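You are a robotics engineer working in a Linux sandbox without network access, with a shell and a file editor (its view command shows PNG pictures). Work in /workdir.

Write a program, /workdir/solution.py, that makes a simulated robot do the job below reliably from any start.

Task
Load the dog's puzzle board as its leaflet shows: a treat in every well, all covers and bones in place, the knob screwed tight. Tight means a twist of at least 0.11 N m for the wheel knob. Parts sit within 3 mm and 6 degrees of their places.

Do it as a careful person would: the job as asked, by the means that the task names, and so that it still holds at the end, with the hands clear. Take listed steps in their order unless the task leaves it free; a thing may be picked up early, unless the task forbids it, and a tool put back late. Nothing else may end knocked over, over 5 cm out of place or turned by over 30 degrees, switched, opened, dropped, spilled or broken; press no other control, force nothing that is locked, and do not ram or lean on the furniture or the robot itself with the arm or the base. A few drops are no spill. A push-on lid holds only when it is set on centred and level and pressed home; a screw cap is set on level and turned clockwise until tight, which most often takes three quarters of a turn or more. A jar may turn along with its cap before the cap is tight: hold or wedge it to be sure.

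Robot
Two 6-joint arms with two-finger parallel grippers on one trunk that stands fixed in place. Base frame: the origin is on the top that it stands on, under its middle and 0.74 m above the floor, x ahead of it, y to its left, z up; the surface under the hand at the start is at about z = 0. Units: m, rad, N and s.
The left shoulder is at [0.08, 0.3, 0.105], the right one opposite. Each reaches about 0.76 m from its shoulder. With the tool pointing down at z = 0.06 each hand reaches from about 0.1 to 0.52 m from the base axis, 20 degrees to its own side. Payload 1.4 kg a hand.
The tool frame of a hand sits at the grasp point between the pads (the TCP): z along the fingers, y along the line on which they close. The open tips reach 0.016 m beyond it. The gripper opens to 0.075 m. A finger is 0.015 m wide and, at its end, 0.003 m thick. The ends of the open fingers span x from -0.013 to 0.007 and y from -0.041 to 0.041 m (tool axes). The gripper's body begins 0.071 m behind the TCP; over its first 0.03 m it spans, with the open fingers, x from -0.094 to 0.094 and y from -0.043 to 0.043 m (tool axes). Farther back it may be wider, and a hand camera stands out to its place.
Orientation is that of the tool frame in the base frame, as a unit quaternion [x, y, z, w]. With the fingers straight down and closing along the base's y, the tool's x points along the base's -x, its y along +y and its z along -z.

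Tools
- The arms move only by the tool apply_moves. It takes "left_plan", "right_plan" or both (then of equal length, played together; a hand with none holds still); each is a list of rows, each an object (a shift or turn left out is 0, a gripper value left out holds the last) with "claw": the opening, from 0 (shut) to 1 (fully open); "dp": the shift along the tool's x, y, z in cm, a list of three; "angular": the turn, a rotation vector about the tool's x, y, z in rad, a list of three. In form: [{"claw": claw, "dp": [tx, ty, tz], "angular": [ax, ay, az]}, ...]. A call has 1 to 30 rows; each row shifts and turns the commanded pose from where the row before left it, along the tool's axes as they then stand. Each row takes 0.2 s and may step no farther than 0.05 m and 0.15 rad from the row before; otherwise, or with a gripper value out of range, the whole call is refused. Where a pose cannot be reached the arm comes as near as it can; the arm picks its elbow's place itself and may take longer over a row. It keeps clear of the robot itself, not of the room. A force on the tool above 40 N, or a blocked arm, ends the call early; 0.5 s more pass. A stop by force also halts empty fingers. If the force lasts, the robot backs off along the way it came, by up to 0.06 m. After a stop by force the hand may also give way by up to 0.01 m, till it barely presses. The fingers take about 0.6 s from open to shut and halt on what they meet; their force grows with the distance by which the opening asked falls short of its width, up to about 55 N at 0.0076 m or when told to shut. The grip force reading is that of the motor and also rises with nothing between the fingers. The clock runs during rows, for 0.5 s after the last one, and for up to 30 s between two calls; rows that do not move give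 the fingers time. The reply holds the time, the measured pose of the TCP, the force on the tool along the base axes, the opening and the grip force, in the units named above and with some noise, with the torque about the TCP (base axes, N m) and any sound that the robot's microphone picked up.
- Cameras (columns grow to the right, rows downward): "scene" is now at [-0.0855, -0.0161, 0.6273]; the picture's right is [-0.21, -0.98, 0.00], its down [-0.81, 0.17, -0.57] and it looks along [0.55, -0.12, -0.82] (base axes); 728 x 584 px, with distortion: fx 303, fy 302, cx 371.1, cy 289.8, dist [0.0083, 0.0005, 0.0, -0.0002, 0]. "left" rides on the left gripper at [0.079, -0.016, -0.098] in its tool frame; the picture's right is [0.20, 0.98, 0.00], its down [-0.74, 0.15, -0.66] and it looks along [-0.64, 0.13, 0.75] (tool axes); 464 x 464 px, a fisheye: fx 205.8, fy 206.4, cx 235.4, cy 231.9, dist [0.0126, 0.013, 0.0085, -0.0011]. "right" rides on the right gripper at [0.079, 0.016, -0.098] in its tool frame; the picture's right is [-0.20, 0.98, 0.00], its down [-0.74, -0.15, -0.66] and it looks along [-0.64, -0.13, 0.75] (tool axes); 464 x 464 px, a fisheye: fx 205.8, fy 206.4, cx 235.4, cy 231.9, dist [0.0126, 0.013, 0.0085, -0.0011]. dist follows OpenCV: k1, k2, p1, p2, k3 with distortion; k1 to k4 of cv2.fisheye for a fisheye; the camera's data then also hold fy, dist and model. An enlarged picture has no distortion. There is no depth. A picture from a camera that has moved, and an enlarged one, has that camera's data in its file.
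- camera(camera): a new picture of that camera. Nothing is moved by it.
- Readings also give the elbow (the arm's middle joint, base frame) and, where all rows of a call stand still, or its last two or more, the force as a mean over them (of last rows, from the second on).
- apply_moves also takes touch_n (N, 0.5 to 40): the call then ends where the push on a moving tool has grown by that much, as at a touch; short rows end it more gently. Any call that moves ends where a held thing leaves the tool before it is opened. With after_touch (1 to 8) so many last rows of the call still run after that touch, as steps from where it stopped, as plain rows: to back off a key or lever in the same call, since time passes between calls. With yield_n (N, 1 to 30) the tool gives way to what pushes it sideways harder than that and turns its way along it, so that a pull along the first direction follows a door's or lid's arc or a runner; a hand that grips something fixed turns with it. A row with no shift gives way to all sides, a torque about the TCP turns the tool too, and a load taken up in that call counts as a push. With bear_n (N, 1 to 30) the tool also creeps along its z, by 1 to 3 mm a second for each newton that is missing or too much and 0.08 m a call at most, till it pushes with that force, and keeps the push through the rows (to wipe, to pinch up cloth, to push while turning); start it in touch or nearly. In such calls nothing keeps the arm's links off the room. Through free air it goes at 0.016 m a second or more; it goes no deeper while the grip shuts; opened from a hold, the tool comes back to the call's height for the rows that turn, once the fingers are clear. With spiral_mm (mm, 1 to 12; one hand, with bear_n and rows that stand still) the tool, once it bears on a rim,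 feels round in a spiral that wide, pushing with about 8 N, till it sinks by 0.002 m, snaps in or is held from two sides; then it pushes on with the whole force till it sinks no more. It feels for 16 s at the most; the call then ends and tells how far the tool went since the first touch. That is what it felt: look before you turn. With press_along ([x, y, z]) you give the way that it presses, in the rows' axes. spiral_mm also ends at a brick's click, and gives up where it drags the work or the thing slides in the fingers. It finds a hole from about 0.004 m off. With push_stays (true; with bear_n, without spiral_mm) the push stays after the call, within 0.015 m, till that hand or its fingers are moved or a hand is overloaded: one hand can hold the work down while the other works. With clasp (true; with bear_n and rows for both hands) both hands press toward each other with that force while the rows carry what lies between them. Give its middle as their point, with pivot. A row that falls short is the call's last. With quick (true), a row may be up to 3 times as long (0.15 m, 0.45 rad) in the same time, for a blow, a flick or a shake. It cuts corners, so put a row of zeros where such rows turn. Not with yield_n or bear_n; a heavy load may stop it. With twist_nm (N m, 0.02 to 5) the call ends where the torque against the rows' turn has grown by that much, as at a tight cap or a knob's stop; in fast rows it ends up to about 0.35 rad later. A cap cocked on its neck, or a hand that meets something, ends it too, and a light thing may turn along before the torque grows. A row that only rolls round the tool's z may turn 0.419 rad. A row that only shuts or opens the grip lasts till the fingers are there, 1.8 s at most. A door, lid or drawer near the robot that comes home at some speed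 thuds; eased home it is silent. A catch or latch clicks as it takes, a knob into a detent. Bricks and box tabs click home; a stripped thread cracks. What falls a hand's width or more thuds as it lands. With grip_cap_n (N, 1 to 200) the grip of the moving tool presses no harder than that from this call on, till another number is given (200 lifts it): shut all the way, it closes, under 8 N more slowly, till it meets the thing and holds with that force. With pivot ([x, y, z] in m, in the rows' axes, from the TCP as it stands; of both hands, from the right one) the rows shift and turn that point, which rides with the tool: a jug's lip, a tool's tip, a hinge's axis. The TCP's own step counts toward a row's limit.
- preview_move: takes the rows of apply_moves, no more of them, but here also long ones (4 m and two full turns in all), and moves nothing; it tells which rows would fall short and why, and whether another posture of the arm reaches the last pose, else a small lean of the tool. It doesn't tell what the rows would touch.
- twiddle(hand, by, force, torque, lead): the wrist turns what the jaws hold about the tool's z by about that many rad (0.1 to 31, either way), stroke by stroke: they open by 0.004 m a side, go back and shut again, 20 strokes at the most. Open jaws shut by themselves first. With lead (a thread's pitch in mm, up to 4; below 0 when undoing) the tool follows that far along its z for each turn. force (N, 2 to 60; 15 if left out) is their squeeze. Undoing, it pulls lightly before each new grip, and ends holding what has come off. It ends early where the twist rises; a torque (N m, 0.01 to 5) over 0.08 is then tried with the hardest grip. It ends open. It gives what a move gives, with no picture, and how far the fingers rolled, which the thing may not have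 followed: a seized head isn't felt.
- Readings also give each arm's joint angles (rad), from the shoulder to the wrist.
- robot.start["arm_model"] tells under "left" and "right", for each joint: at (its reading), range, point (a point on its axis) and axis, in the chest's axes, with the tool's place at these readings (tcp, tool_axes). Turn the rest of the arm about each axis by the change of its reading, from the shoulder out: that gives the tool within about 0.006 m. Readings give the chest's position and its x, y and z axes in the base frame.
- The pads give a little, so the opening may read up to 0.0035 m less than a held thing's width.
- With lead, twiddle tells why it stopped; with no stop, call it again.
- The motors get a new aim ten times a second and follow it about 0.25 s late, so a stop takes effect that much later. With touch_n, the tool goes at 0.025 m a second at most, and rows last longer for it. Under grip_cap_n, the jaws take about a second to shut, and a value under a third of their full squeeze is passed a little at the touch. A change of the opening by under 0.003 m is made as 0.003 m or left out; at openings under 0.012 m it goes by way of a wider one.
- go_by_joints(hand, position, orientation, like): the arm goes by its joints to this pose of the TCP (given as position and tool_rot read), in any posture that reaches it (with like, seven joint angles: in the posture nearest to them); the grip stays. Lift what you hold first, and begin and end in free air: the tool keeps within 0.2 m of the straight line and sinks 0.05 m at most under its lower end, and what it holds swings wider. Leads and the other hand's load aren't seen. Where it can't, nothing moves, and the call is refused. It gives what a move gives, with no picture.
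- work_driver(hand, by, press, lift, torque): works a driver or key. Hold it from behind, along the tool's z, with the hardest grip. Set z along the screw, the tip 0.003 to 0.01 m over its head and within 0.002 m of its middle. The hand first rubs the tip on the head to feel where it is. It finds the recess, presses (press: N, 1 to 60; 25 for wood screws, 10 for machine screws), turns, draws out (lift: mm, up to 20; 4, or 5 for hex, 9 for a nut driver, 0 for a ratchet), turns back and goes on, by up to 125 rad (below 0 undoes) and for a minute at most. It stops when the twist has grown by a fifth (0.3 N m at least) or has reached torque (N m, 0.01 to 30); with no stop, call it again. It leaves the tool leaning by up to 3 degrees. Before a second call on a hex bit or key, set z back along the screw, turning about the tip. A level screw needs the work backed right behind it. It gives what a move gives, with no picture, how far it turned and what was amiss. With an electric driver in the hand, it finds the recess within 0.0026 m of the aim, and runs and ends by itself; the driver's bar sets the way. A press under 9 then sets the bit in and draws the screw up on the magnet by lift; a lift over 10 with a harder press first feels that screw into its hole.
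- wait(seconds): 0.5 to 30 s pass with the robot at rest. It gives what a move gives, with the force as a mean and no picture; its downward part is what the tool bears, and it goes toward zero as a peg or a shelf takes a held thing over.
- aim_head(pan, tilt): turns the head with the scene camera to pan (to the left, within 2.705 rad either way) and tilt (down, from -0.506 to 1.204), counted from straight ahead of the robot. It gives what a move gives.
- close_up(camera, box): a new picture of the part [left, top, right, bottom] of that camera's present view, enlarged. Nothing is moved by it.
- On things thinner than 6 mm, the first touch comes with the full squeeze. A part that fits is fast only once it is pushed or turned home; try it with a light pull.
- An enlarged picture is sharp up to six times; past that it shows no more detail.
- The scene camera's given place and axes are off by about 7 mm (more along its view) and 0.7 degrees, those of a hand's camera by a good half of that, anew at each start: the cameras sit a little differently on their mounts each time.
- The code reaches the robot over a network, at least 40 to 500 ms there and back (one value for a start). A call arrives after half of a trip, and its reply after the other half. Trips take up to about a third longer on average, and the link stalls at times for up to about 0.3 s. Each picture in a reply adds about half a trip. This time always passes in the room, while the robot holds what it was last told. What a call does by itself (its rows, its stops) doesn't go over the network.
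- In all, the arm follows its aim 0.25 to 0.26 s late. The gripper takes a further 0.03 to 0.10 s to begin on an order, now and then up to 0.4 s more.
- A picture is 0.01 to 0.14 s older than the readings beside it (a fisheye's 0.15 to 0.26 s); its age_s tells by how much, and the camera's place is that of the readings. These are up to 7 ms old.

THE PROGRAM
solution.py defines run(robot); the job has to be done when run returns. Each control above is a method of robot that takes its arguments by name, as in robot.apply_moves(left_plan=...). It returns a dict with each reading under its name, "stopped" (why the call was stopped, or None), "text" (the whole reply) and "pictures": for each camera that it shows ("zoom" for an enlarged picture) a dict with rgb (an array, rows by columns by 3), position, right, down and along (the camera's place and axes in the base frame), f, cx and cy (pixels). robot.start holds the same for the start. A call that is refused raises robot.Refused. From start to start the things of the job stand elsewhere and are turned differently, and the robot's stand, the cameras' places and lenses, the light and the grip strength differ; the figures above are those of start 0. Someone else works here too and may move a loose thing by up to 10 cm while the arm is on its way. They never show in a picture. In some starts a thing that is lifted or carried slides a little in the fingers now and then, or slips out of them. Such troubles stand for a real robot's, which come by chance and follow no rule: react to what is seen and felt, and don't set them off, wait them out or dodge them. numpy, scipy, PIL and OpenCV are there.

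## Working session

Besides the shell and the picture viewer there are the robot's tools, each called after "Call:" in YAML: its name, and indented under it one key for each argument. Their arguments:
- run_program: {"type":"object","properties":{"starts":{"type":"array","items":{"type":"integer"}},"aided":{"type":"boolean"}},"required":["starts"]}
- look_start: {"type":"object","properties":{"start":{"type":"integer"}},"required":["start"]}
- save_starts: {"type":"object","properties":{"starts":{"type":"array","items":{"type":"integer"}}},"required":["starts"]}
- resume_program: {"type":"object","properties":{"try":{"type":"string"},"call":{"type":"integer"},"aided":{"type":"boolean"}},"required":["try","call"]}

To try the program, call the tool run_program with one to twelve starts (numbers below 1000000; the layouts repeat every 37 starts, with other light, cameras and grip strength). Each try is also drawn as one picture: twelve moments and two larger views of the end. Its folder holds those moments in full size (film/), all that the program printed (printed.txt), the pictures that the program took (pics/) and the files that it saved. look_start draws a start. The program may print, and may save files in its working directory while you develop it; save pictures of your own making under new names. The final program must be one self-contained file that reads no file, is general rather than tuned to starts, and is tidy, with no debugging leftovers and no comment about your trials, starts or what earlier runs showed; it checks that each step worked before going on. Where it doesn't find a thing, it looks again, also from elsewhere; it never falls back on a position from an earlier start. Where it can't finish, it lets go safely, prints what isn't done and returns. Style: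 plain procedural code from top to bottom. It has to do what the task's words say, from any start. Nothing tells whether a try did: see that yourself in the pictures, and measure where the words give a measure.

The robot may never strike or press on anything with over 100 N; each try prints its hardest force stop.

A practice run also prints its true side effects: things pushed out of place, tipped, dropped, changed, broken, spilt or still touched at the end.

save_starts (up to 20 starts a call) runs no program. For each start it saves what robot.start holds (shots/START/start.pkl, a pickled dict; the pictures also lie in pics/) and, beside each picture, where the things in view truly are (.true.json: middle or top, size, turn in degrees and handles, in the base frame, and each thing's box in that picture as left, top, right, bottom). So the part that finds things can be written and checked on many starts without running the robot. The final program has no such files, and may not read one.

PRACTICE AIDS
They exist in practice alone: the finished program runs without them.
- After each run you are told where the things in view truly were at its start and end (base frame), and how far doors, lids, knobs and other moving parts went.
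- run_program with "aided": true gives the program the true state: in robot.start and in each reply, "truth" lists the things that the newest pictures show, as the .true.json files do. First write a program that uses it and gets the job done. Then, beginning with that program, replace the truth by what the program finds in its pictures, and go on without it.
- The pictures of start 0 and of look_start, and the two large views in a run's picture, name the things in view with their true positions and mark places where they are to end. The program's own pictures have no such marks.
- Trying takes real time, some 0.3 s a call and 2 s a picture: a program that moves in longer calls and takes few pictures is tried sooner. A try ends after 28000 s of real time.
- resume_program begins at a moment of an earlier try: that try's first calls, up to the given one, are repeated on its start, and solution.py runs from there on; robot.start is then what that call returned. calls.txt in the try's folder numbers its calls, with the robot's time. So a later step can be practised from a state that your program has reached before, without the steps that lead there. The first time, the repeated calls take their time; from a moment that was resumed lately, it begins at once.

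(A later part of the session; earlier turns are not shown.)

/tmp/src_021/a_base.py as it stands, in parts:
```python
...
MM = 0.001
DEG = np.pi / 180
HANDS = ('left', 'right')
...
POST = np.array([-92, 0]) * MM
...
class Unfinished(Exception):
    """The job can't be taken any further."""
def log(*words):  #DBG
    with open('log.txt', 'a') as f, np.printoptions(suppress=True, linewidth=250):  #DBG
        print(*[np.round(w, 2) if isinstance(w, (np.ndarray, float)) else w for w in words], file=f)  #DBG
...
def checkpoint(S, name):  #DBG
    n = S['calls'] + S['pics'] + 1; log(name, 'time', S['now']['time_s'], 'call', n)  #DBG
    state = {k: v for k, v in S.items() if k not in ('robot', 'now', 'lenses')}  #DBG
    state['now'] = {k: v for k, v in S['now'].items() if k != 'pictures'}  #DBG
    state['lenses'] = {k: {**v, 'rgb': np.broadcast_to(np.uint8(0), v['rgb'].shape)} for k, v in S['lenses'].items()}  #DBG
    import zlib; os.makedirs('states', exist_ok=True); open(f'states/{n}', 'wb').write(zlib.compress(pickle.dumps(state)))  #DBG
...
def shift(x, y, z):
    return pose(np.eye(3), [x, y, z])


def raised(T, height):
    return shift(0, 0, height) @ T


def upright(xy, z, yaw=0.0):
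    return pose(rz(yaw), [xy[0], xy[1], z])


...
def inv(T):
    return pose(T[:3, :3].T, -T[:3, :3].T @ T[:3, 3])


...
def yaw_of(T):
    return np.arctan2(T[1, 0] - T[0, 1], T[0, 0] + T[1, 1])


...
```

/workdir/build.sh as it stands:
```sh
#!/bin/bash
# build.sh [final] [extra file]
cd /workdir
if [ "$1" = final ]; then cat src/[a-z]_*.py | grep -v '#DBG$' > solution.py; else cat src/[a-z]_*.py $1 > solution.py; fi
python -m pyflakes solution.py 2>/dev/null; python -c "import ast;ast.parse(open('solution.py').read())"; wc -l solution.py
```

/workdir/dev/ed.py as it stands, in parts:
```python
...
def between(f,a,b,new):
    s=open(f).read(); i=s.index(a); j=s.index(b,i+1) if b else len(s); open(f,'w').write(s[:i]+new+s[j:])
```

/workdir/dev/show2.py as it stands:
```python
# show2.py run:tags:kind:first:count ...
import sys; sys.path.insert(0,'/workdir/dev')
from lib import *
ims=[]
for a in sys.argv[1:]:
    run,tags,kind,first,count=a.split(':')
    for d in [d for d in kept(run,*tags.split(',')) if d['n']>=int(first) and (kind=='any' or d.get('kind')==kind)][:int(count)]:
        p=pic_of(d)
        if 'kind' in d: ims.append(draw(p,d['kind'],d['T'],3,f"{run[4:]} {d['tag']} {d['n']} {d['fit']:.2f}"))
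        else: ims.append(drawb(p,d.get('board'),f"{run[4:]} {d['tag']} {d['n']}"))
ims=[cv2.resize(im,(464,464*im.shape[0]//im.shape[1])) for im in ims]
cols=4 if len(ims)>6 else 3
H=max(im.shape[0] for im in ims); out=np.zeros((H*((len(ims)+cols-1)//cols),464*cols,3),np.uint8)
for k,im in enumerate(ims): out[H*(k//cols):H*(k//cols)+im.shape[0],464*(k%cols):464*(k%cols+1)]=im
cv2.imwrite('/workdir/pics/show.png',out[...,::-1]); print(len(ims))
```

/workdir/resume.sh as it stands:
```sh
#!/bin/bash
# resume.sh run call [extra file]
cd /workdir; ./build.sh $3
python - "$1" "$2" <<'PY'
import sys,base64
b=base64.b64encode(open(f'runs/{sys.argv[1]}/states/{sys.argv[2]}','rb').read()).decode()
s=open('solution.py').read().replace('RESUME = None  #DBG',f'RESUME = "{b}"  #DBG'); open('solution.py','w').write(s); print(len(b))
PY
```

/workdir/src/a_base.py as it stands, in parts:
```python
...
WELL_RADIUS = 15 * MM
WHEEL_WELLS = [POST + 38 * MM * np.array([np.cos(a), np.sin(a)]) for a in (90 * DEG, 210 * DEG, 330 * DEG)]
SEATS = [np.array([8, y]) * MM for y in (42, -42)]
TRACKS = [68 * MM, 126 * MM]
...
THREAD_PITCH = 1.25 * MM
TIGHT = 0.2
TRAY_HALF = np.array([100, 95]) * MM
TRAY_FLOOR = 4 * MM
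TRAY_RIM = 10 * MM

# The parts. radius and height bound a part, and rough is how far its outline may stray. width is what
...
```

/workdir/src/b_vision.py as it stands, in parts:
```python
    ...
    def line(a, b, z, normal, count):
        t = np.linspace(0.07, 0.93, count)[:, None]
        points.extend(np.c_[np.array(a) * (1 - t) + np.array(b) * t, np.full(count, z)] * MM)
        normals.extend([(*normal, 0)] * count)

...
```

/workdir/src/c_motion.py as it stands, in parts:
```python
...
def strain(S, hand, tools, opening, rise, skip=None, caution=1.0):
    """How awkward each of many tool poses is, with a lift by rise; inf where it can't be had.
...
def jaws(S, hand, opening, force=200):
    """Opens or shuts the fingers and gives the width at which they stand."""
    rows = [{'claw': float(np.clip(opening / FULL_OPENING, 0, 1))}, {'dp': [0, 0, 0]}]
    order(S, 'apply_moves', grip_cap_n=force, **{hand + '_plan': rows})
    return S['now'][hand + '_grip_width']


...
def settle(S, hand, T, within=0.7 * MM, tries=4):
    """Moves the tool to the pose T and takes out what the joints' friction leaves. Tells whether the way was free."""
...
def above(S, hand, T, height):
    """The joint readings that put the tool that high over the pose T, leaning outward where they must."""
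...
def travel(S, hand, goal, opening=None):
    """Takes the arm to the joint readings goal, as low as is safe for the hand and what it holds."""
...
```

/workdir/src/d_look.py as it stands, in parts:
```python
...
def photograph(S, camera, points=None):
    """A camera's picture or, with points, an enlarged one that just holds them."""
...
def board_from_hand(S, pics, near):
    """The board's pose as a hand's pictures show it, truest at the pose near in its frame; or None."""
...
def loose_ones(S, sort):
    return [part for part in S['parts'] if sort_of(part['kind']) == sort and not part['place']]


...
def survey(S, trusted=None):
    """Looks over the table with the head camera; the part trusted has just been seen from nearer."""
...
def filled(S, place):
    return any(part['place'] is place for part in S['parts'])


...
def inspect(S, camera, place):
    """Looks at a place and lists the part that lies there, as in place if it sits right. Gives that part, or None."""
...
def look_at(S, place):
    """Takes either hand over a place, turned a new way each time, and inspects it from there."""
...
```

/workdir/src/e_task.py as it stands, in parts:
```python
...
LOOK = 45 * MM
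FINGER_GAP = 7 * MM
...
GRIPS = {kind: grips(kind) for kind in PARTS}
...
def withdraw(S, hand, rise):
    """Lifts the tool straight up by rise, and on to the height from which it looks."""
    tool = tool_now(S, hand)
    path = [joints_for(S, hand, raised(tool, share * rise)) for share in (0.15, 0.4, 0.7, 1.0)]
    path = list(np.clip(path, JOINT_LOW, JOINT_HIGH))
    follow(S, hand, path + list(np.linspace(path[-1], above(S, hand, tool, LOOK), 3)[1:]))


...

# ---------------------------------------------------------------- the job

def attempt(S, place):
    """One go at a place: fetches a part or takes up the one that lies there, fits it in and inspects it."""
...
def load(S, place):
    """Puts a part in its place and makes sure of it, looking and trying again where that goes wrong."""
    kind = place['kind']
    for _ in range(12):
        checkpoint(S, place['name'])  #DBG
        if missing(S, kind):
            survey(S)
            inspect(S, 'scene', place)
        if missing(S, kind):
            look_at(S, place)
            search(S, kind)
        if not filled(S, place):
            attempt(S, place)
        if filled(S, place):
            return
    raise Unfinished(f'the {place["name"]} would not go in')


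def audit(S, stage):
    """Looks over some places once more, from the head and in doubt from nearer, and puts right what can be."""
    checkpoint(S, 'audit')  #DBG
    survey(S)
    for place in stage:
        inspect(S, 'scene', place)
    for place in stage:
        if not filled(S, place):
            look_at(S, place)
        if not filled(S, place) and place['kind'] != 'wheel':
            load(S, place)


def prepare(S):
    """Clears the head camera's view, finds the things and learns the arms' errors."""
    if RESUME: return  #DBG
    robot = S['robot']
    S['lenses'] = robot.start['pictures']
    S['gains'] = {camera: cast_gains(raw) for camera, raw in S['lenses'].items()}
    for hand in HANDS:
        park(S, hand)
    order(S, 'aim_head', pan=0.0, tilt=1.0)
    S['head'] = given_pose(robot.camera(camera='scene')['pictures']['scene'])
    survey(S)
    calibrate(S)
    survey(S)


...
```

```bash
cd /workdir && cat runs/002_start0/solution.py | head -30; ls runs | head -20; grep -l "FROM\|leaf" dev/*.py runs/0*/solution.py | head
```

```text
import numpy as np
from PIL import Image
def run(robot):
    s=robot.start
    for k,v in s.items():
        if k!='pictures': print(k,v)
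    r=robot.close_up(camera='scene',box=[215,90,415,240])
    for k,v in r.items():
        if k!='pictures': print(k,v)
    print({k:v for k,v in r['pictures']['zoom'].items() if k!='rgb'}, r['pictures']['zoom']['rgb'].shape)
    r=robot.close_up(camera='scene',box=[220,100,320,175])
    r=robot.close_up(camera='scene',box=[310,95,410,170])
    r=robot.close_up(camera='scene',box=[230,160,330,235])
    r=robot.close_up(camera='scene',box=[310,150,410,225])
    r=robot.close_up(camera='scene',box=[260,220,440,340])
    r=robot.close_up(camera='scene',box=[400,200,520,340])
002_start0
003_start0
004_start0
004_start1
004_start8
005_start0
006_start0
006_start4
006_start7
007_start0
007_start1
007_start12
007_start4
007_start7
007_start8
008_start0
008_start1
008_start2
009_start0
009_start1
runs/006_start0/solution.py
runs/006_start4/solution.py
runs/006_start7/solution.py
runs/007_start0/solution.py
runs/007_start1/solution.py
runs/007_start12/solution.py
runs/007_start4/solution.py
runs/007_start7/solution.py
runs/007_start8/solution.py
runs/008_start0/solution.py
```

```bash
cd /workdir && grep -n -i "leaf" runs/006_start0/solution.py | head; ls runs/003_start0/pics runs/005_start0/pics | tr '\n' ' '; cat runs/003_start0/solution.py | head -50
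```

```text
1:"""Loads the dog's puzzle board in the leaflet's order: treats, wheel, knob, cups, sliders, bones.
runs/003_start0/pics: 000_left.json 000_left.png 000_right.json 000_right.png 000_scene.json 000_scene.png 036_right.json 036_right.png 037_zoom.json 037_zoom.png  runs/005_start0/pics: 000_left.json 000_left.png 000_right.json 000_right.png 000_scene.json 000_scene.png 003_right.json 003_right.png 004_zoom.json 004_zoom.png 007_right.json 007_right.png 009_zoom.json 009_zoom.png 012_right.json 012_right.png 013_zoom.json 013_zoom.png 017_right.json 017_right.png 018_zoom.json 018_zoom.png 021_right.json 021_right.png 022_zoom.json 022_zoom.png 026_left.json 026_left.png 027_zoom.json 027_zoom.png 030_left.json 030_left.png 031_zoom.json 031_zoom.png 035_left.json 035_left.png 036_zoom.json 036_zoom.png 039_left.json 039_left.png 040_zoom.json 040_zoom.png 044_left.json 044_left.png 045_zoom.json 045_zoom.png 048_scene.json 048_scene.png 049_scene.json 049_scene.png 050_zoom.json 050_zoom.png 052_scene.json 052_scene.png 053_zoom.json 053_zoom.png 056_scene.json 056_scene.png 057_zoom.json 057_zoom.png 058_scene.json 058_scene.png 059_zoom.json 059_zoom.png 066_left.json 066_left.png 067_zoom.json 067_zoom.png 070_left.json 070_left.png 071_zoom.json 071_zoom.png 075_left.json 075_left.png 076_zoom.json 076_zoom.png 079_left.json 079_left.png 080_zoom.json 080_zoom.png 084_right.json 084_right.png 085_zoom.json 085_zoom.png 089_right.json 089_right.png 090_zoom.json 090_zoom.png 093_right.json 093_right.png 094_zoom.json 094_zoom.png 098_right.json 098_right.png 099_zoom.json 099_zoom.png 102_right.json 102_right.png 103_zoom.json 103_zoom.png 107_right.json 107_right.png 108_zoom.json 108_zoom.png 111_right.json 111_right.png 112_zoom.json 112_zoom.png 116_right.json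 116_right.png 117_zoom.json 117_zoom.png 120_right.json 120_right.png 121_zoom.json 121_zoom.png 125_right.json 125_right.png 126_zoom.json 126_zoom.png 129_right.json 129_right.png 130_zoom.json 130_zoom.png 134_right.json 134_right.png 135_zoom.json 135_zoom.png 138_right.json 138_right.png 139_zoom.json 139_zoom.png 143_right.json 143_right.png 144_zoom.json 144_zoom.png 147_right.json 147_right.png 148_zoom.json 148_zoom.png 152_right.json 152_right.png 153_zoom.json 153_zoom.png 157_right.json 157_right.png 158_zoom.json 158_zoom.png 161_right.json 161_right.png 162_zoom.json 162_zoom.png import numpy as np, time
def show(tag,r,t0):
    print('==',tag,'real',round(time.time()-t0,2),'pics',list(r.get('pictures',{}).keys()),'stopped',r['stopped'])
    print('   t',r['time_s'],r['right_position'],r['right_tool_rot'],r['right_joint angles'],r['right_contact_force'],r['right_grip_width'])
def run(robot):
    print([a for a in dir(robot) if not a.startswith('_')])
    t0=time.time(); r=robot.apply_moves(right_plan=[{}]); show('still',r,t0); print(r['text']); print(type(r['pictures']), r.keys())
    for i in range(6):
        t0=time.time(); r=robot.apply_moves(right_plan=[{'dp':[0,0.1,0]}]); show('y+1mm',r,t0)
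    for i in range(6):
        t0=time.time(); r=robot.apply_moves(right_plan=[{'dp':[0,-0.1,0]}]); show('y-1mm',r,t0)
    for i in range(6):
        t0=time.time(); r=robot.apply_moves(right_plan=[{'dp':[0.1,0,0]}]); show('x+1mm',r,t0)
    for i in range(6):
        t0=time.time(); r=robot.apply_moves(right_plan=[{'dp':[0,0,0.1]}]); show('z+1mm',r,t0)
    t0=time.time(); r=robot.wait(seconds=2); show('wait',r,t0)
    t0=time.time(); r=robot.go_by_joints(hand='right',position=[0.35,-0.15,0.12],orientation=[0,1,0,0]); show('gbj',r,t0); print(r['text'])
    t0=time.time(); r=robot.go_by_joints(hand='right',position=[0.35,-0.15,0.12],orientation=[0,1,0,0]); show('gbj',r,t0)
    t0=time.time(); r=robot.go_by_joints(hand='right',position=[0.35,-0.147,0.12],orientation=[0,1,0,0]); show('gbj',r,t0)
    t0=time.time(); r=robot.preview_move(right_plan=[{'dp':[-30,0,0]}]); print(r['text'],time.time()-t0, r.keys())
    t0=time.time(); r=robot.camera(camera='right'); print(r['text'],time.time()-t0, r.keys())
    t0=time.time(); r=robot.close_up(camera='right',box=[150,120,310,280]); print(r['text'],time.time()-t0)
    print({k:v for k,v in r['pictures']['zoom'].items() if k!='rgb'}, r['pictures']['zoom']['rgb'].shape)
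    t0=time.time(); r=robot.aim_head(pan=0,tilt=1.1); show('aim',r,t0); print(r['text'])
```

View /workdir/runs/002_start0/pics/005_zoom.png

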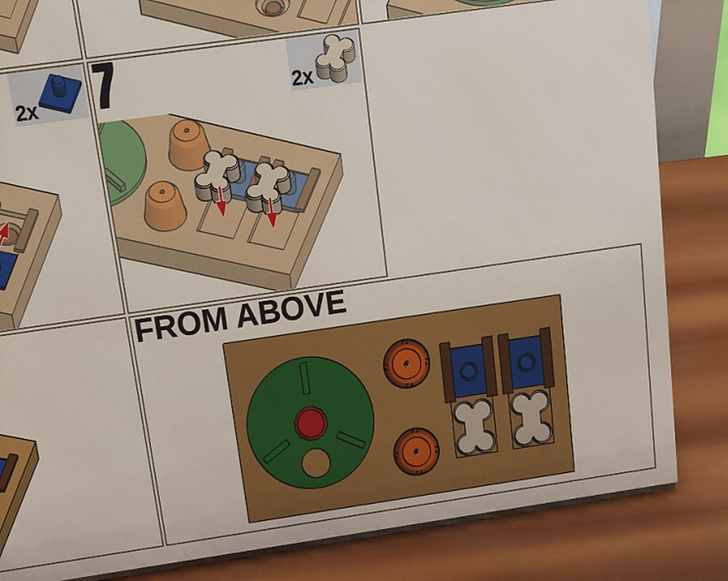

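```bash
cd /workdir && cat > /tmp/t.py <<'EOF'
import cv2,numpy as np
from scipy.optimize import least_squares
im=cv2.imread('/workdir/runs/002_start0/pics/005_zoom.png').astype(np.float32)
g=im.mean(2)
c=np.array([[222.5,343.5],[560,294.5],[574,471.5],[249.5,522.5]],float)
# refine dark outline
lines=[]
for a,b in zip(c,np.roll(c,-1,0)):
    d=(b-a)/np.linalg.norm(b-a); n=np.array([d[1],-d[0]]); pts=[]
    for t in np.linspace(.05,.95,60):
        o=np.arange(-3,3.01,.1); p=a+(b-a)*t+o[:,None]*n
        v=cv2.remap(im[...,2],p[:,0][None].astype(np.float32),p[:,1][None].astype(np.float32),cv2.INTER_CUBIC)[0]
        pts.append(p[v.argmin()])
    vx,vy,x,y=cv2.fitLine(np.float32(pts),cv2.DIST_HUBER,0,.01,.01).ravel(); lines.append(np.cross([x,y,1],[x+vx,y+vy,1]))
c=np.array([np.cross(lines[k-1],lines[k]) for k in range(4)]); c=c[:,:2]/c[:,2:]; print(c)
s=8
H=cv2.getPerspectiveTransform(np.float32(c),np.float32([[0,0],[330,0],[330,170],[0,170]])*s)
r=cv2.warpPerspective(im,H,(330*s,170*s),flags=cv2.INTER_CUBIC)
for x in (68,126):
    sub=r[(85-5)*s:(85+60)*s,(165+x-21)*s:(165+x+21)*s]
    m=(sub[...,0]>110)&(sub[...,2]>125); ys,xs=np.nonzero(m)
    print('bone',xs.mean()/s-21+x, 5-ys.mean()/s, 5-np.percentile(ys,[.2,99.8])/s)
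    sub=r[(85-60)*s:(85+5)*s,(165+x-13)*s:(165+x+13)*s]; m=sub[...,0]>sub[...,2]+15; ys,xs=np.nonzero(m); print('slider',60-np.percentile(ys,[.3,99.7])/s)
for y in (42,-42):
    sub=r[(85-y-25)*s:(85-y+25)*s,(165+8-25)*s:(165+8+25)*s]; m=sub[...,2]>2.0*sub[...,1]; ys,xs=np.nonzero(m); print('cup',xs.mean()/s-17,y+25-ys.mean()/s)
out=np.clip(r[:,(165+30)*s:]*1.4,0,255).astype(np.uint8).copy()
for y in (-54.1,-27,0,26,50): cv2.line(out,(0,int((85-y)*s)),(1400,int((85-y)*s)),(0,255,255),1)
cv2.imwrite('/workdir/pics/show.png',out[150:1250])
EOF
python /tmp/t.py
```

```text
[[222.5301384  343.4261404 ]
 [559.14208402 294.36436538]
 [573.58760043 470.66336413]
 [248.9346191  522.04209332]]
bone 68.1486479997805 -27.095046438566648 [ -4.25  -49.875]
slider [49.25   4.125]
bone 126.23644249016749 -27.094388597046127 [ -4.25  -49.875]
slider [49.25   4.125]
cup 8.752295971275245 42.1091744873357
cup 8.72778885600701 -42.32261567576492
```

View /workdir/pics/show.png

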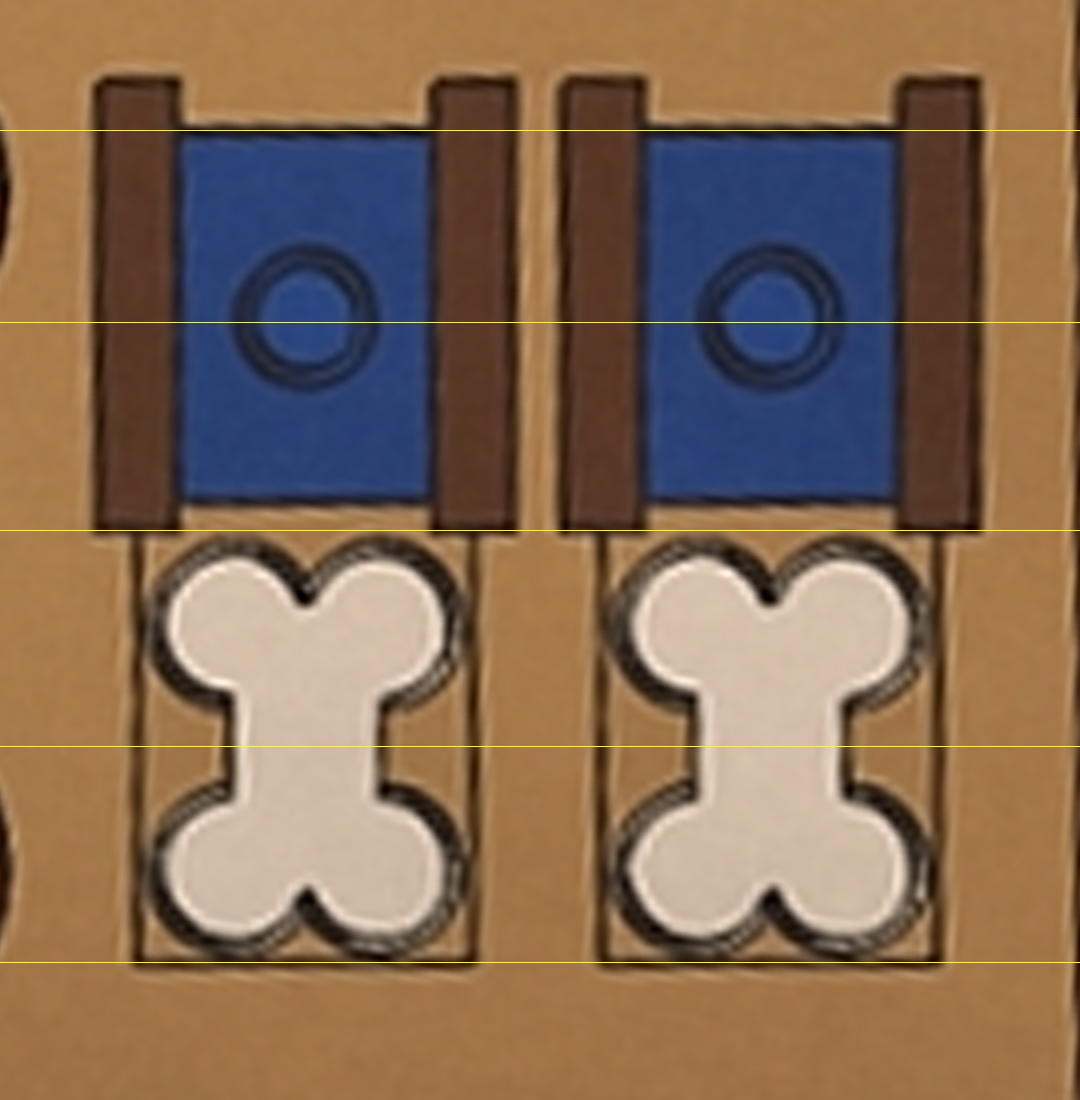

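```bash
cd /workdir && python - <<'EOF'
import sys; sys.path.insert(0,'dev'); from ed import *
sub(A,'''TIGHT = 0.2
''','''TIGHT = 0.2
RIB_RADIUS = 47 * MM
RIB_WIDTH = 6 * MM
RIBS = np.array([90, 210, 330]) * DEG
''')
sub(A,'''WHEEL_WELLS = [POST + 38 * MM * np.array([np.cos(a), np.sin(a)]) for a in (90 * DEG, 210 * DEG, 330 * DEG)]
''','''SPOKES = np.array([90, 210, 330]) * DEG
WHEEL_WELLS = [POST + 38 * MM * np.array([np.cos(a), np.sin(a)]) for a in SPOKES]
''')
sub(A,'''RIBS = np.array([90, 210, 330]) * DEG
''','')
sub(E_,'''# ---------------------------------------------------------------- the job
''','''def spin_wheel(S, place, part):
    """Turns the wheel, which spins under its knob, toward its place by shutting the fingers round one of its ribs."""
    yaw = yaw_of(inv(S['board']) @ part['pose'])
    step = np.clip(-yaw, -15 * DEG, 15 * DEG)
    opening = RIB_WIDTH + 2 * (RIB_RADIUS * abs(np.tan(step)) + FINGER_GAP)
    pinches = np.reshape([upright(POST, -1 * MM, yaw + step + spoke) @ shift(RIB_RADIUS, 0, 0) @ GRIPS['wheel'][:, ::18]
                          for spoke in SPOKES], (-1, 4, 4))
    costs = np.array([strain(S, hand, S['board'] @ pinches, opening, 15 * MM, part) for hand in HANDS])
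    costs += ((np.pi - np.arccos(pinches[:, 2, 2])) / (14 * DEG)) ** 2
    side, k = np.unravel_index(costs.argmin(), costs.shape)
    hand, pinch = HANDS[side], pinches[k]
    log('   spin wheel', hand, yaw / DEG, costs.min())  #DBG
    if not np.isfinite(costs.min()):
        raise Unfinished('the ribs of the wheel are out of reach')
    if travel(S, hand, above(S, hand, S['board'] @ pinch, LOOK), opening):
        for height in (15 * MM, 0.0):
            board = board_from_hand(S, [photograph(S, hand)], pinch)
            if board is None or not settle(S, hand, raised(board @ pinch, height), 0.5 * MM):
                break
        else:
            jaws(S, hand, 0, 6)
            log('    pinched', S['now'][hand + '_grip_width'] / MM)  #DBG
            jaws(S, hand, opening)
    withdraw(S, hand, 15 * MM)
    inspect(S, hand, place)


# ---------------------------------------------------------------- the job
''')
sub(E_,'''        if not filled(S, place):
            attempt(S, place)
        if filled(S, place):
            return
''','''        spun = [part for part in loose_ones(S, kind) if kind == 'wheel' and S['tight']]
        if spun:
            spin_wheel(S, place, spun[0])
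        elif not filled(S, place):
            attempt(S, place)
        if filled(S, place):
            return
''')
between(E_,'def audit(','def prepare(','''def audit(S, stage):
    """Looks over some places once more, from the head and in doubt from nearer, and puts right what is amiss."""
    for _ in range(3):
        checkpoint(S, 'audit')  #DBG
        survey(S)
        for place in stage:
            inspect(S, 'scene', place)
        for place in stage:
            if not filled(S, place):
                look_at(S, place)
        amiss = [place for place in stage if not filled(S, place)]
        if not amiss:
            return
        for place in amiss:
            load(S, place)


''')
EOF
grep -n "^audit" runs/023_start19/log.txt; ./resume.sh 023_start19 $(grep "^audit" runs/023_start19/log.txt | tail -1 | awk '{print $NF}')
```

```text
285:audit time 363.1 call 243
620:audit time 1060.1 call 631
2234 solution.py
79460
```

Call:
resume_program:
  try: "023_start19"
  call: 631
  aided: true

```text
start 19: the program ran to its end; ended at 1117 s after 42 calls; force stops 0; side effects: none; picture: runs/025_start19/film.png
truly, at the start (base frame, m): puzzle board middle [0.215, -0.071, 0.033], turned -82.0 degrees; dog treat middle [0.413, 0.185, 0.01], turned -86.0 degrees; dog treat middle [0.459, 0.215, 0.01], turned -63.0 degrees; dog treat middle [0.455, 0.27, 0.01], turned -40.0 degrees; dog treat middle [0.406, 0.294, 0.01], turned -17.0 degrees; dog treat middle [0.36, 0.264, 0.01], turned 6.0 degrees; dog treat middle [0.364, 0.209, 0.01], turned 29.0 degrees; dog treat middle [0.41, 0.24, 0.01], turned 52.0 degrees; puzzle wheel middle [0.483, -0.429, 0.011], turned -60.0 degrees; hiding cup middle [0.199, 0.195, 0.021],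 turned -14.0 degrees; hiding cup middle [0.594, 0.305, 0.021], turned 40.0 degrees; puzzle slider middle [0.411, -0.117, 0.014], turned 149.0 degrees; locking bone middle [0.382, -0.238, 0.011], turned 154.0 degrees; puzzle slider middle [0.345, -0.368, 0.014], turned 64.0 degrees; locking bone middle [0.235, -0.387, 0.011], turned 34.0 degrees; wheel knob middle [0.503, -0.226, 0.011], turned -170.0 degrees
truly, at the end (base frame, m): puzzle board middle [0.216, -0.071, 0.033], turned -82.0 degrees; puzzle wheel middle [0.203, 0.02, 0.044], turned -82.0 degrees; hiding cup middle [0.258, -0.074, 0.047], turned 13.0 degrees; hiding cup middle [0.175, -0.084, 0.047], turned -2.0 degrees; puzzle slider middle [0.251, -0.134, 0.04], turned 98.0 degrees; locking bone middle [0.199, -0.141, 0.037], turned -82.0 degrees; puzzle slider middle [0.26, -0.191, 0.04], turned 98.0 degrees; locking bone middle [0.208, -0.199, 0.037], turned 98.0 degrees; wheel knob middle [0.203, 0.02, 0.066], turned -172.0 degrees
```

```bash
cd /workdir && grep -v "spot .* scene\|covers" runs/025_start19/log.txt | cut -c1-140 | sed -n '12,50p'
```

```text
     check scene slider 1 1.0 [0. 0. 0. 0. 0. 0.] vs [-13.0, -1.2, 0.0, -0.9]
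     check scene slider 2 1.0 [0. 0. 0. 0. 0. 0.] vs [-14.8, -1.7, 0.0, -0.9]
     check scene bone 1 0.8 [-0.33  1.08  0.06  0.   -0.09 -0.09] vs [-13.0, -0.3, 0.1, -1.0]
     check scene bone 2 0.87 [ 0.28  1.78  0.04 -0.02 -0.08 -0.07] vs [-14.1, -0.4, 0.0, -1.0]
    travel right risk 5.36 height 0.06 in 0.5
      miss [ 3.   -0.04  1.4 ] [-0.27  0.07 -0.41  0.15  0.37 -0.09]
      board 191 194 [ 0.02 -0.25  0.15  0.02  0.17  0.05]
     check right wheel 1.0 [ 0.19 -0.56  0.35  0.05  0.03  6.81] vs [-11.8, 0.0, 0.5, -1.1]
   NOT SEATED wheel
wheel time 1079.8 call 647
   spin wheel left 6.81 0.0
    travel left risk 5.26 height 0.06 in 0.0
      miss [-1.86 -1.01  3.15] [-0.25 -0.51 -0.04  0.11  0.21 -0.1 ]
      board 164 167 [ 1.29  0.16 -0.28 -0.04  0.12  0.08]
      settle [-0.1  -0.03  0.65] [-0.07  0.12 -0.16]
      board 136 141 [-0.62  0.58 -0.79  0.03  0.1  -0.06]
      settle [ 0.13 -0.65 -0.68] [-0.26  0.25 -0.09]
      settle [-0.83  0.11 -2.56] [-0.36  0.01  0.03]
      settle [-0.08  0.17 -0.43] [ 0.11 -0.07  0.02]
   WHEEL 1100.8 655 [(-82.0, [0.203, 0.02, 0.044])]
    pinched 5.9
      board 247 251 [ 0.45  0.38  0.73 -0.19 -0.01  0.01]
     check left wheel 1.0 [ 0.19 -0.36  0.25  0.14 -0.01  0.22] vs [-12.0, 0.3, 1.0, -0.6]
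audit time 1104.4 call 660
  board from head 0.76
  survey board vs [-12.6, 0.1, 0.0, -0.9] tray [400. 235.] 90.0
  walls (np.float64(-0.8), np.float64(0.44500000000000095))
  survey found {'treat': 7, 'wheel': 1, 'knob': 1, 'cup': 2, 'slider': 2, 'bone': 2}
     check scene wheel 1.0 [ 0.28 -0.41  0.29  0.08 -0.02  0.32] vs [-11.4, 0.0, 0.3, -0.6]
     check scene knob 1.0 [ 0.18  0.24  0.03 -0.03 -0.05  0.  ] vs [-10.7, 0.2, 0.0, 0.0]
     check scene cup 1 1.0 [0. 0. 0. 0. 0. 0.] vs [-12.0, 0.3, 0.0, 0.0]
     check scene cup 2 1.0 [0. 0. 0. 0. 0. 0.] vs [-12.3, -0.1, 0.0, 0.0]
     check scene slider 1 1.0 [0. 0. 0. 0. 0. 0.] vs [-13.0, -1.2, 0.0, -0.9]
     check scene slider 2 1.0 [0. 0. 0. 0. 0. 0.] vs [-14.8, -1.7, 0.0, -0.9]
     check scene bone 1 0.8 [-0.33  1.08  0.06  0.   -0.09 -0.09] vs [-13.0, -0.3, 0.1, -1.0]
     check scene bone 2 0.87 [ 0.28  1.79  0.04 -0.01 -0.09 -0.07] vs [-14.1, -0.4, 0.0, -1.0]
END 1112.6 5.75
```

```bash
cd /workdir && grep -n " time \|LOST" runs/018_start0/log.txt | sed -n '10,18p'; grep -n " time \|LOST" runs/018_start13/log.txt | tail -16 | head -8; ./resume.sh 018_start0 470
```

```text
304:wheel time 397.8 call 280
332:knob time 444.9 call 307
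389:cup 1 time 777.6 call 422
430:cup 2 time 829.0 call 459
441:   LOST cup 0.01 [388.52 -30.38  87.67]
442:cup 2 time 855.6 call 470
165:treat 3 time 224.5 call 142
187:treat 4 time 254.1 call 163
215:treat 5 time 289.3 call 189
235:treat 6 time 316.6 call 208
258:treat 7 time 347.2 call 230
279:audit time 376.2 call 250
299:wheel time 383.3 call 269
323:knob time 427.0 call 292
2234 solution.py
92332
```

Call:
resume_program:
  try: "018_start0"
  call: 470
  aided: true

```text
start 0: the program ran to its end; ended at 1354 s after 366 calls; force stops 0; side effects: none; picture: runs/026_start0/film.png
truly, at the start (base frame, m): puzzle board middle [0.36, -0.04, 0.033], turned -90.0 degrees; dog treat middle [0.381, 0.206, 0.01], turned -89.0 degrees; dog treat middle [0.428, 0.235, 0.01], turned -66.0 degrees; dog treat middle [0.427, 0.29, 0.01], turned -43.0 degrees; dog treat middle [0.379, 0.316, 0.01], turned -20.0 degrees; dog treat middle [0.332, 0.288, 0.01], turned 3.0 degrees; dog treat middle [0.333, 0.233, 0.01], turned 26.0 degrees; dog treat middle [0.38, 0.261, 0.01], turned 49.0 degrees; puzzle wheel middle [0.487, -0.388, 0.011], turned -97.0 degrees; hiding cup middle [0.445, -0.269, 0.021], turned 136.0 degrees; hiding cup middle [0.508, 0.014, 0.021], turned -22.0 degrees; puzzle slider middle [0.34, -0.298, 0.014], turned 112.0 degrees; locking bone middle [0.224, -0.284, 0.011], turned -40.0 degrees; puzzle slider middle [0.516, -0.09, 0.014], turned -35.0 degrees; locking bone middle [0.332, -0.423, 0.011], turned 83.0 degrees; wheel knob middle [0.127, -0.138, 0.011], turned -36.0 degrees
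truly, at the end (base frame, m): puzzle board middle [0.36, -0.04, 0.033], turned -90.0 degrees; dog treat middle [0.385, -0.106, 0.018], turned -134.0 degrees; dog treat middle [0.387, -0.166, 0.018], turned -107.0 degrees; puzzle wheel middle [0.359, 0.052, 0.044], turned -90.0 degrees; hiding cup middle [0.402, -0.047, 0.047], turned 39.0 degrees; hiding cup middle [0.319, -0.048, 0.047], turned 10.0 degrees; puzzle slider middle [0.387, -0.107, 0.04], turned 90.0 degrees; locking bone middle [0.332, -0.165, 0.037], turned 90.0 degrees; puzzle slider middle [0.387, -0.166, 0.04], turned -90.0 degrees; locking bone middle [0.333, -0.108, 0.037], turned 90.0 degrees; wheel knob middle [0.36, 0.052, 0.066], turned -121.0 degrees
```

```bash
cd /workdir && sed -n '1,/^slider 1/p' runs/026_start0/log.txt | grep "cup\|STOP\|BLOCK\|gripped\|NO GRIP\|TEXT" | grep -v "survey found" | cut -c1-150 | head -60; grep -n " time \|LOST" runs/018_start13/log.txt | grep -A1 LOST;  ./resume.sh 018_start13 592
```

```text
cup 2 time 855.6 call 470
    spot cup scene [521.4  -1.4] 0.0 fit 0.32 vs [5.9, 12.9, 0.7, 0.0]
    spot cup on its side scene [521.4  -1.4] 0.0 fit 0.84 vs [5.0, 15.3, -5.0, -54.3]
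    spot cup on its head scene [521.4  -1.4] 0.0 fit 0.98 vs [0.6, 15.4, -2.9, 0.0]
     check scene cup 2 0.17 [-1.34 -3.96 -0.01  0.03 -0.08 -0.  ] vs [-88.0, 10.1, -0.0, 0.0]
  plan cup on its head left 1.92 tilt 35.0 turn -80.0 from [516.58   0.43  -2.91] via False
    spot cup left [511.98  11.23] 0.0 fit 0.33 vs [-0.7, 7.6, -0.5, 0.0]
    spot cup on its side left [511.98  11.23] 0.0 fit 0.42 vs [0.0, 13.6, -0.2, -126.5]
    spot cup on its head left [511.98  11.23] 0.0 fit 0.43 vs [-0.3, 15.0, -3.2, 0.0]
    spot cup left [527.38 -32.77] 0.0 fit 0.24 vs [3.1, 8.7, -0.5, 0.0]
    spot cup on its side left [527.38 -32.77] 0.0 fit 0.27 vs [2.0, 3.1, 0.0, -21.2]
    spot cup on its head left [527.38 -32.77] 0.0 fit 0.44 vs [-0.4, 16.6, -2.2, 0.0]
    spot cup left [668.18  24.43] 0.0 fit 0.17 vs [127.3, 40.5, 1.3, 0.0]
    spot cup on its side left [668.18  24.43] 0.0 fit 0.23 vs [126.6, 63.2, 1.3, -71.4]
    spot cup on its head left [668.18  24.43] 0.0 fit 0.06 vs [141.2, 71.4, 0.6, 0.0]
    spot cup left [621.98  59.63] 0.0 fit 0.03 vs [91.6, 94.2, -1.1, 0.0]
    spot cup on its side left [621.98  59.63] 0.0 fit 0.17 vs [132.1, 68.7, -0.6, 158.4]
    spot cup on its head left [621.98  59.63] 0.0 fit 0.14 vs [121.3, 70.9, 1.3, 0.0]
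cup 2 time 873.1 call 486
    spot cup scene [521.4  -1.4] 0.0 fit 0.34 vs [5.9, 12.9, 0.7, 0.0]
    spot cup on its side scene [521.4  -1.4] 0.0 fit 0.84 vs [5.0, 15.3, -5.0, -54.3]
    spot cup on its head scene [521.4  -1.4] 0.0 fit 0.98 vs [0.6, 15.4, -2.9, 0.0]
     check scene cup 2 0.18 [-1.35 -3.97 -0.01  0.03 -0.07 -0.  ] vs [-88.0, 10.1, -0.0, 0.0]
  plan cup on its head left 1.92 tilt 35.0 turn -80.0 from [516.59   0.43  -2.91] via False
    spot cup left [511.99  11.23] 0.0 fit 0.2 vs [0.4, 4.9, -1.4, 0.0]
    spot cup on its side left [511.99  11.23] 0.0 fit 0.42 vs [-0.1, 12.9, -1.4, -127.5]
    spot cup on its head left [511.99  11.23] 0.0 fit 0.39 vs [-0.6, 17.1, -2.0, 0.0]
    spot cup left [529.59 -34.97] 0.0 fit 0.17 vs [-0.8, 11.7, 0.2, 0.0]
    spot cup on its side left [529.59 -34.97] 0.0 fit 0.24 vs [1.7, 3.5, 0.5, -22.2]
    spot cup on its head left [529.59 -34.97] 0.0 fit 0.45 vs [-0.6, 16.9, -2.0, 0.0]
    spot cup left [621.99  57.43] 0.0 fit 0.05 vs [92.1, 95.7, 0.6, 0.0]
    spot cup on its side left [621.99  57.43] 0.0 fit 0.18 vs [133.6, 67.6, -0.2, 158.6]
    spot cup on its head left [621.99  57.43] 0.0 fit 0.13 vs [121.0, 73.7, 0.7, 0.0]
    spot cup left [668.19  22.23] 0.0 fit 0.15 vs [128.1, 39.6, 2.4, 0.0]
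    spot cup on its side left [668.19  22.23] 0.0 fit 0.25 vs [129.9, 60.6, -0.1, -72.7]
    spot cup on its head left [668.19  22.23] 0.0 fit 0.07 vs [143.2, 69.4, 0.8, 0.0]
cup 2 time 893.1 call 502
    spot cup scene [521.4  -1.4] 0.0 fit 0.37 vs [6.0, 18.4, 0.2, 0.0]
    spot cup on its side scene [521.4  -1.4] 0.0 fit 0.84 vs [4.9, 15.3, -4.9, -54.3]
    spot cup on its head scene [521.4  -1.4] 0.0 fit 0.98 vs [0.6, 15.4, -2.9, 0.0]
     check scene cup 2 0.18 [-1.35 -3.96 -0.01  0.02 -0.07 -0.  ] vs [-88.0, 10.1, -0.0, 0.0]
  plan cup on its head left 1.92 tilt 35.0 turn -80.0 from [516.57   0.43  -2.9 ] via False
    spot cup left [511.97  11.23] 0.0 fit 0.31 vs [-0.8, 6.7, -0.5, 0.0]
    spot cup on its side left [511.97  11.23] 0.0 fit 0.46 vs [-0.0, 11.9, -1.4, -128.9]
    spot cup on its head left [511.97  11.23] 0.0 fit 0.37 vs [-0.5, 16.0, -2.0, 0.0]
    spot cup left [621.97  55.23] 0.0 fit 0.05 vs [91.2, 95.2, 1.2, 0.0]
    spot cup on its side left [621.97  55.23] 0.0 fit 0.17 vs [133.2, 66.7, -0.8, 159.8]
    spot cup on its head left [621.97  55.23] 0.0 fit 0.13 vs [119.9, 73.0, 0.9, 0.0]
    spot cup left [668.17  22.23] 0.0 fit 0.18 vs [127.1, 38.4, 2.3, 0.0]
    spot cup on its side left [668.17  22.23] 0.0 fit 0.24 vs [128.9, 60.0, -0.0, -73.1]
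    spot cup on its head left [668.17  22.23] 0.0 fit 0.09 vs [140.3, 63.8, -0.1, 0.0]
cup 2 time 913.1 call 517
    spot cup scene [521.4  -1.4] 0.0 fit 0.32 vs [7.6, 13.4, -0.9, 0.0]
    spot cup on its side scene [521.4  -1.4] 0.0 fit 0.84 vs [4.9, 15.3, -4.9, -54.3]
    spot cup on its head scene [521.4  -1.4] 0.0 fit 0.98 vs [0.6, 15.4, -2.9, 0.0]
     check scene cup 2 0.18 [-1.35 -3.95 -0.01  0.02 -0.07 -0.  ] vs [-88.0, 10.1, -0.0, 0.0]
  plan cup on its head left 1.92 tilt 35.0 turn -80.0 from [516.61   0.43  -2.94] via False
    spot cup left [512.01  11.23] 0.0 fit 0.29 vs [-0.3, 5.6, -1.3, 0.0]
    spot cup on its side left [512.01  11.23] 0.0 fit 0.38 vs [-0.1, 13.6, 0.2, -126.6]
    spot cup on its head left [512.01  11.23] 0.0 fit 0.38 vs [-0.4, 15.4, -2.6, 0.0]
556:   LOST bone 0.02 [ 238.62 -208.51   94.65]
557:bone 1 time 1008.2 call 592
2234 solution.py
84148
```

Call:
resume_program:
  try: "018_start13"
  call: 592
  aided: true

```text
start 13: the program ran to its end; ended at 1213 s after 121 calls; force stops 0; side effects: none; picture: runs/027_start13/film.png
truly, at the start (base frame, m): puzzle board middle [0.195, -0.016, 0.033], turned 104.0 degrees; dog treat middle [0.462, 0.333, 0.01], turned -64.0 degrees; dog treat middle [0.493, 0.379, 0.01], turned -41.0 degrees; dog treat middle [0.469, 0.428, 0.01], turned -18.0 degrees; dog treat middle [0.415, 0.432, 0.01], turned 5.0 degrees; dog treat middle [0.384, 0.387, 0.01], turned 28.0 degrees; dog treat middle [0.408, 0.337, 0.01], turned 51.0 degrees; dog treat middle [0.439, 0.383, 0.01], turned 74.0 degrees; puzzle wheel middle [0.511, -0.317, 0.011], turned -66.0 degrees; hiding cup middle [0.464, 0.172, 0.021], turned -74.0 degrees; hiding cup middle [0.245, 0.231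, 0.021], turned 11.0 degrees; puzzle slider middle [0.424, 0.076, 0.014], turned 102.0 degrees; locking bone middle [0.241, -0.245, 0.011], turned -72.0 degrees; puzzle slider middle [0.401, -0.122, 0.014], turned -125.0 degrees; locking bone middle [0.513, 0.082, 0.011], turned 124.0 degrees; wheel knob middle [0.368, 0.006, 0.011], turned 49.0 degrees
truly, at the end (base frame, m): puzzle board middle [0.195, -0.016, 0.033], turned 104.0 degrees; dog treat middle [0.154, 0.045, 0.018], turned -145.0 degrees; dog treat middle [0.233, 0.002, 0.018], turned -50.0 degrees; dog treat middle [0.139, 0.101, 0.018], turned -86.0 degrees; dog treat middle [0.152, -0.017, 0.018], turned 8.0 degrees; dog treat middle [0.179, -0.115, 0.025], turned 30.0 degrees; dog treat middle [0.242, -0.134, 0.025], turned 92.0 degrees; dog treat middle [0.226, -0.069, 0.025], turned 76.0 degrees; puzzle wheel middle [0.217, -0.105, 0.044], turned 105.0 degrees; hiding cup middle [0.234, 0.001, 0.047], turned -71.0 degrees; hiding cup middle [0.152, -0.019, 0.047], turned 14.0 degrees; puzzle slider middle [0.153, 0.043, 0.04], turned 104.0 degrees; locking bone middle [0.294, -0.188, 0.026], turned -26.0 degrees; puzzle slider middle [0.139, 0.101, 0.04], turned 104.0 degrees; locking bone middle [0.513, 0.082, 0.011], turned 124.0 degrees; wheel knob middle [0.217, -0.105, 0.066], turned 50.0 degrees
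Not done: bone 1, bone 2 (the bone 1 would not go in).
```

```bash
cd /workdir && grep "bone\|STOP\|BLOCK\|gripped\|NO GRIP\|TEXT" runs/027_start13/log.txt | grep -v "survey found" | cut -c1-140 | head -24; grep " time \|stand up\|near look\|gripped" runs/026_start0/log.txt | cut -c1-130| head -24; cd dev; python show2.py 027_start13:spot:bone:0:6 026_start0:spot:cup:0:3 026_start0:near:any:0:3
```

```text
bone 1 time 1008.2 call 592
    spot bone scene [495.6  68. ] 0.0 fit 1.0 vs [-8.1, -10.9, -0.7, -1.5]
    spot bone scene [ 288.4 -200.8] 0.0 fit 0.37 vs [-2.4, -3.7, 1.0, 87.6]
    spot bone on its side scene [ 288.4 -200.8] 0.0 fit 0.67 vs [-14.3, -6.5, 0.5, -92.0]
    spot bone on its end scene [ 288.4 -200.8] 0.0 fit 0.99 vs [-17.6, -4.7, 1.1, -91.7]
     check scene bone 1 0.1 [-0.98  3.95 -0.01 -0.   -0.01  0.7 ] vs [-102.6, 240.6, 26.0, -51.1]
  plan bone on its end right 2.18 tilt 35.0 turn 180.0 from [ 276.42 -192.74    1.05] via False
    spot bone right [ 294.82 -165.94] 33.0 fit 0.11 vs [-11.5, 5.9, 34.4, -2.8]
    spot bone on its side right [ 294.82 -165.94] 33.0 fit 0.06 vs [-20.4, -14.5, 33.7, -22.3]
    spot bone on its end right [ 294.82 -165.94] 33.0 fit 0.32 vs [-18.5, -5.8, 31.3, -91.4]
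bone 1 time 1024.3 call 602
    spot bone scene [495.6  68. ] 0.0 fit 1.0 vs [-8.1, -10.9, -0.7, -1.5]
    spot bone scene [ 288.4 -200.8] 0.0 fit 0.39 vs [-1.8, -4.0, 0.3, 87.5]
    spot bone on its side scene [ 288.4 -200.8] 0.0 fit 0.67 vs [-14.2, -6.6, 0.5, -92.0]
    spot bone on its end scene [ 288.4 -200.8] 0.0 fit 0.99 vs [-17.6, -4.7, 1.0, -91.7]
     check scene bone 1 0.09 [-2.81  3.92 -0.01 -0.   -0.    0.4 ] vs [-102.2, 238.8, 26.0, -51.4]
  plan bone on its end right 2.18 tilt 35.0 turn 180.0 from [ 276.44 -192.75    1.03] via False
    spot bone right [ 294.84 -165.95] 33.0 fit 0.12 vs [-11.4, 7.2, 34.0, 0.6]
    spot bone on its side right [ 294.84 -165.95] 33.0 fit 0.17 vs [-24.7, -18.4, 34.6, -19.6]
    spot bone on its end right [ 294.84 -165.95] 33.0 fit 0.32 vs [-18.3, -5.2, 31.5, -91.4]
bone 1 time 1041.0 call 612
    spot bone scene [495.6  68. ] 0.0 fit 1.0 vs [-8.1, -10.9, -0.7, -1.5]
    spot bone scene [ 288.4 -200.8] 0.0 fit 0.37 vs [-1.8, -4.0, 0.3, 87.5]
    spot bone on its side scene [ 288.4 -200.8] 0.0 fit 0.67 vs [-14.4, -6.5, 0.7, -92.0]
cup 2 time 855.6 call 470
cup 2 time 873.1 call 486
cup 2 time 893.1 call 502
cup 2 time 913.1 call 517
cup 2 time 932.7 call 533
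cup 2 time 952.8 call 549
    near look 0.8 [-0.67 -0.56 -0.44] vs [-0.7, 15.5, -1.5, 0.0]
    gripped 42.3 9.4
   stand up cup on its head 0.59 at [153.97 126.87  33.84] lean 99.24 tilt 46.0
cup 2 time 995.4 call 572
    near look 0.93 [ 1.08 -0.46 -0.08] vs [-2.2, 3.2, 13.5, -96.0]
    gripped 40.3 14.3
   stand up cup on its side 2.05 at [153.97 -66.87  35.95] lean 17.19 tilt 46.0
cup 2 time 1038.0 call 597
    near look 0.89 [0.61 0.18 0.23] vs [1.7, 5.2, 1.9, 0.0]
    gripped 39.8 14.3
slider 1 time 1161.4 call 697
    near look 1.0 [ 0.03 -0.45 -0.11] vs [6.6, 11.4, 1.7, 1.3]
    gripped 15.9 16.6
slider 2 time 1224.3 call 738
    near look 0.96 [-0.5  -0.4   0.09] vs [-0.9, 14.0, 1.4, 1.9]
    gripped 15.9 15.9
bone 1 time 1280.4 call 779
    near look 1.0 [0.46 1.03 0.23] vs [10.0, 12.4, 0.9, 1.6]
12
```

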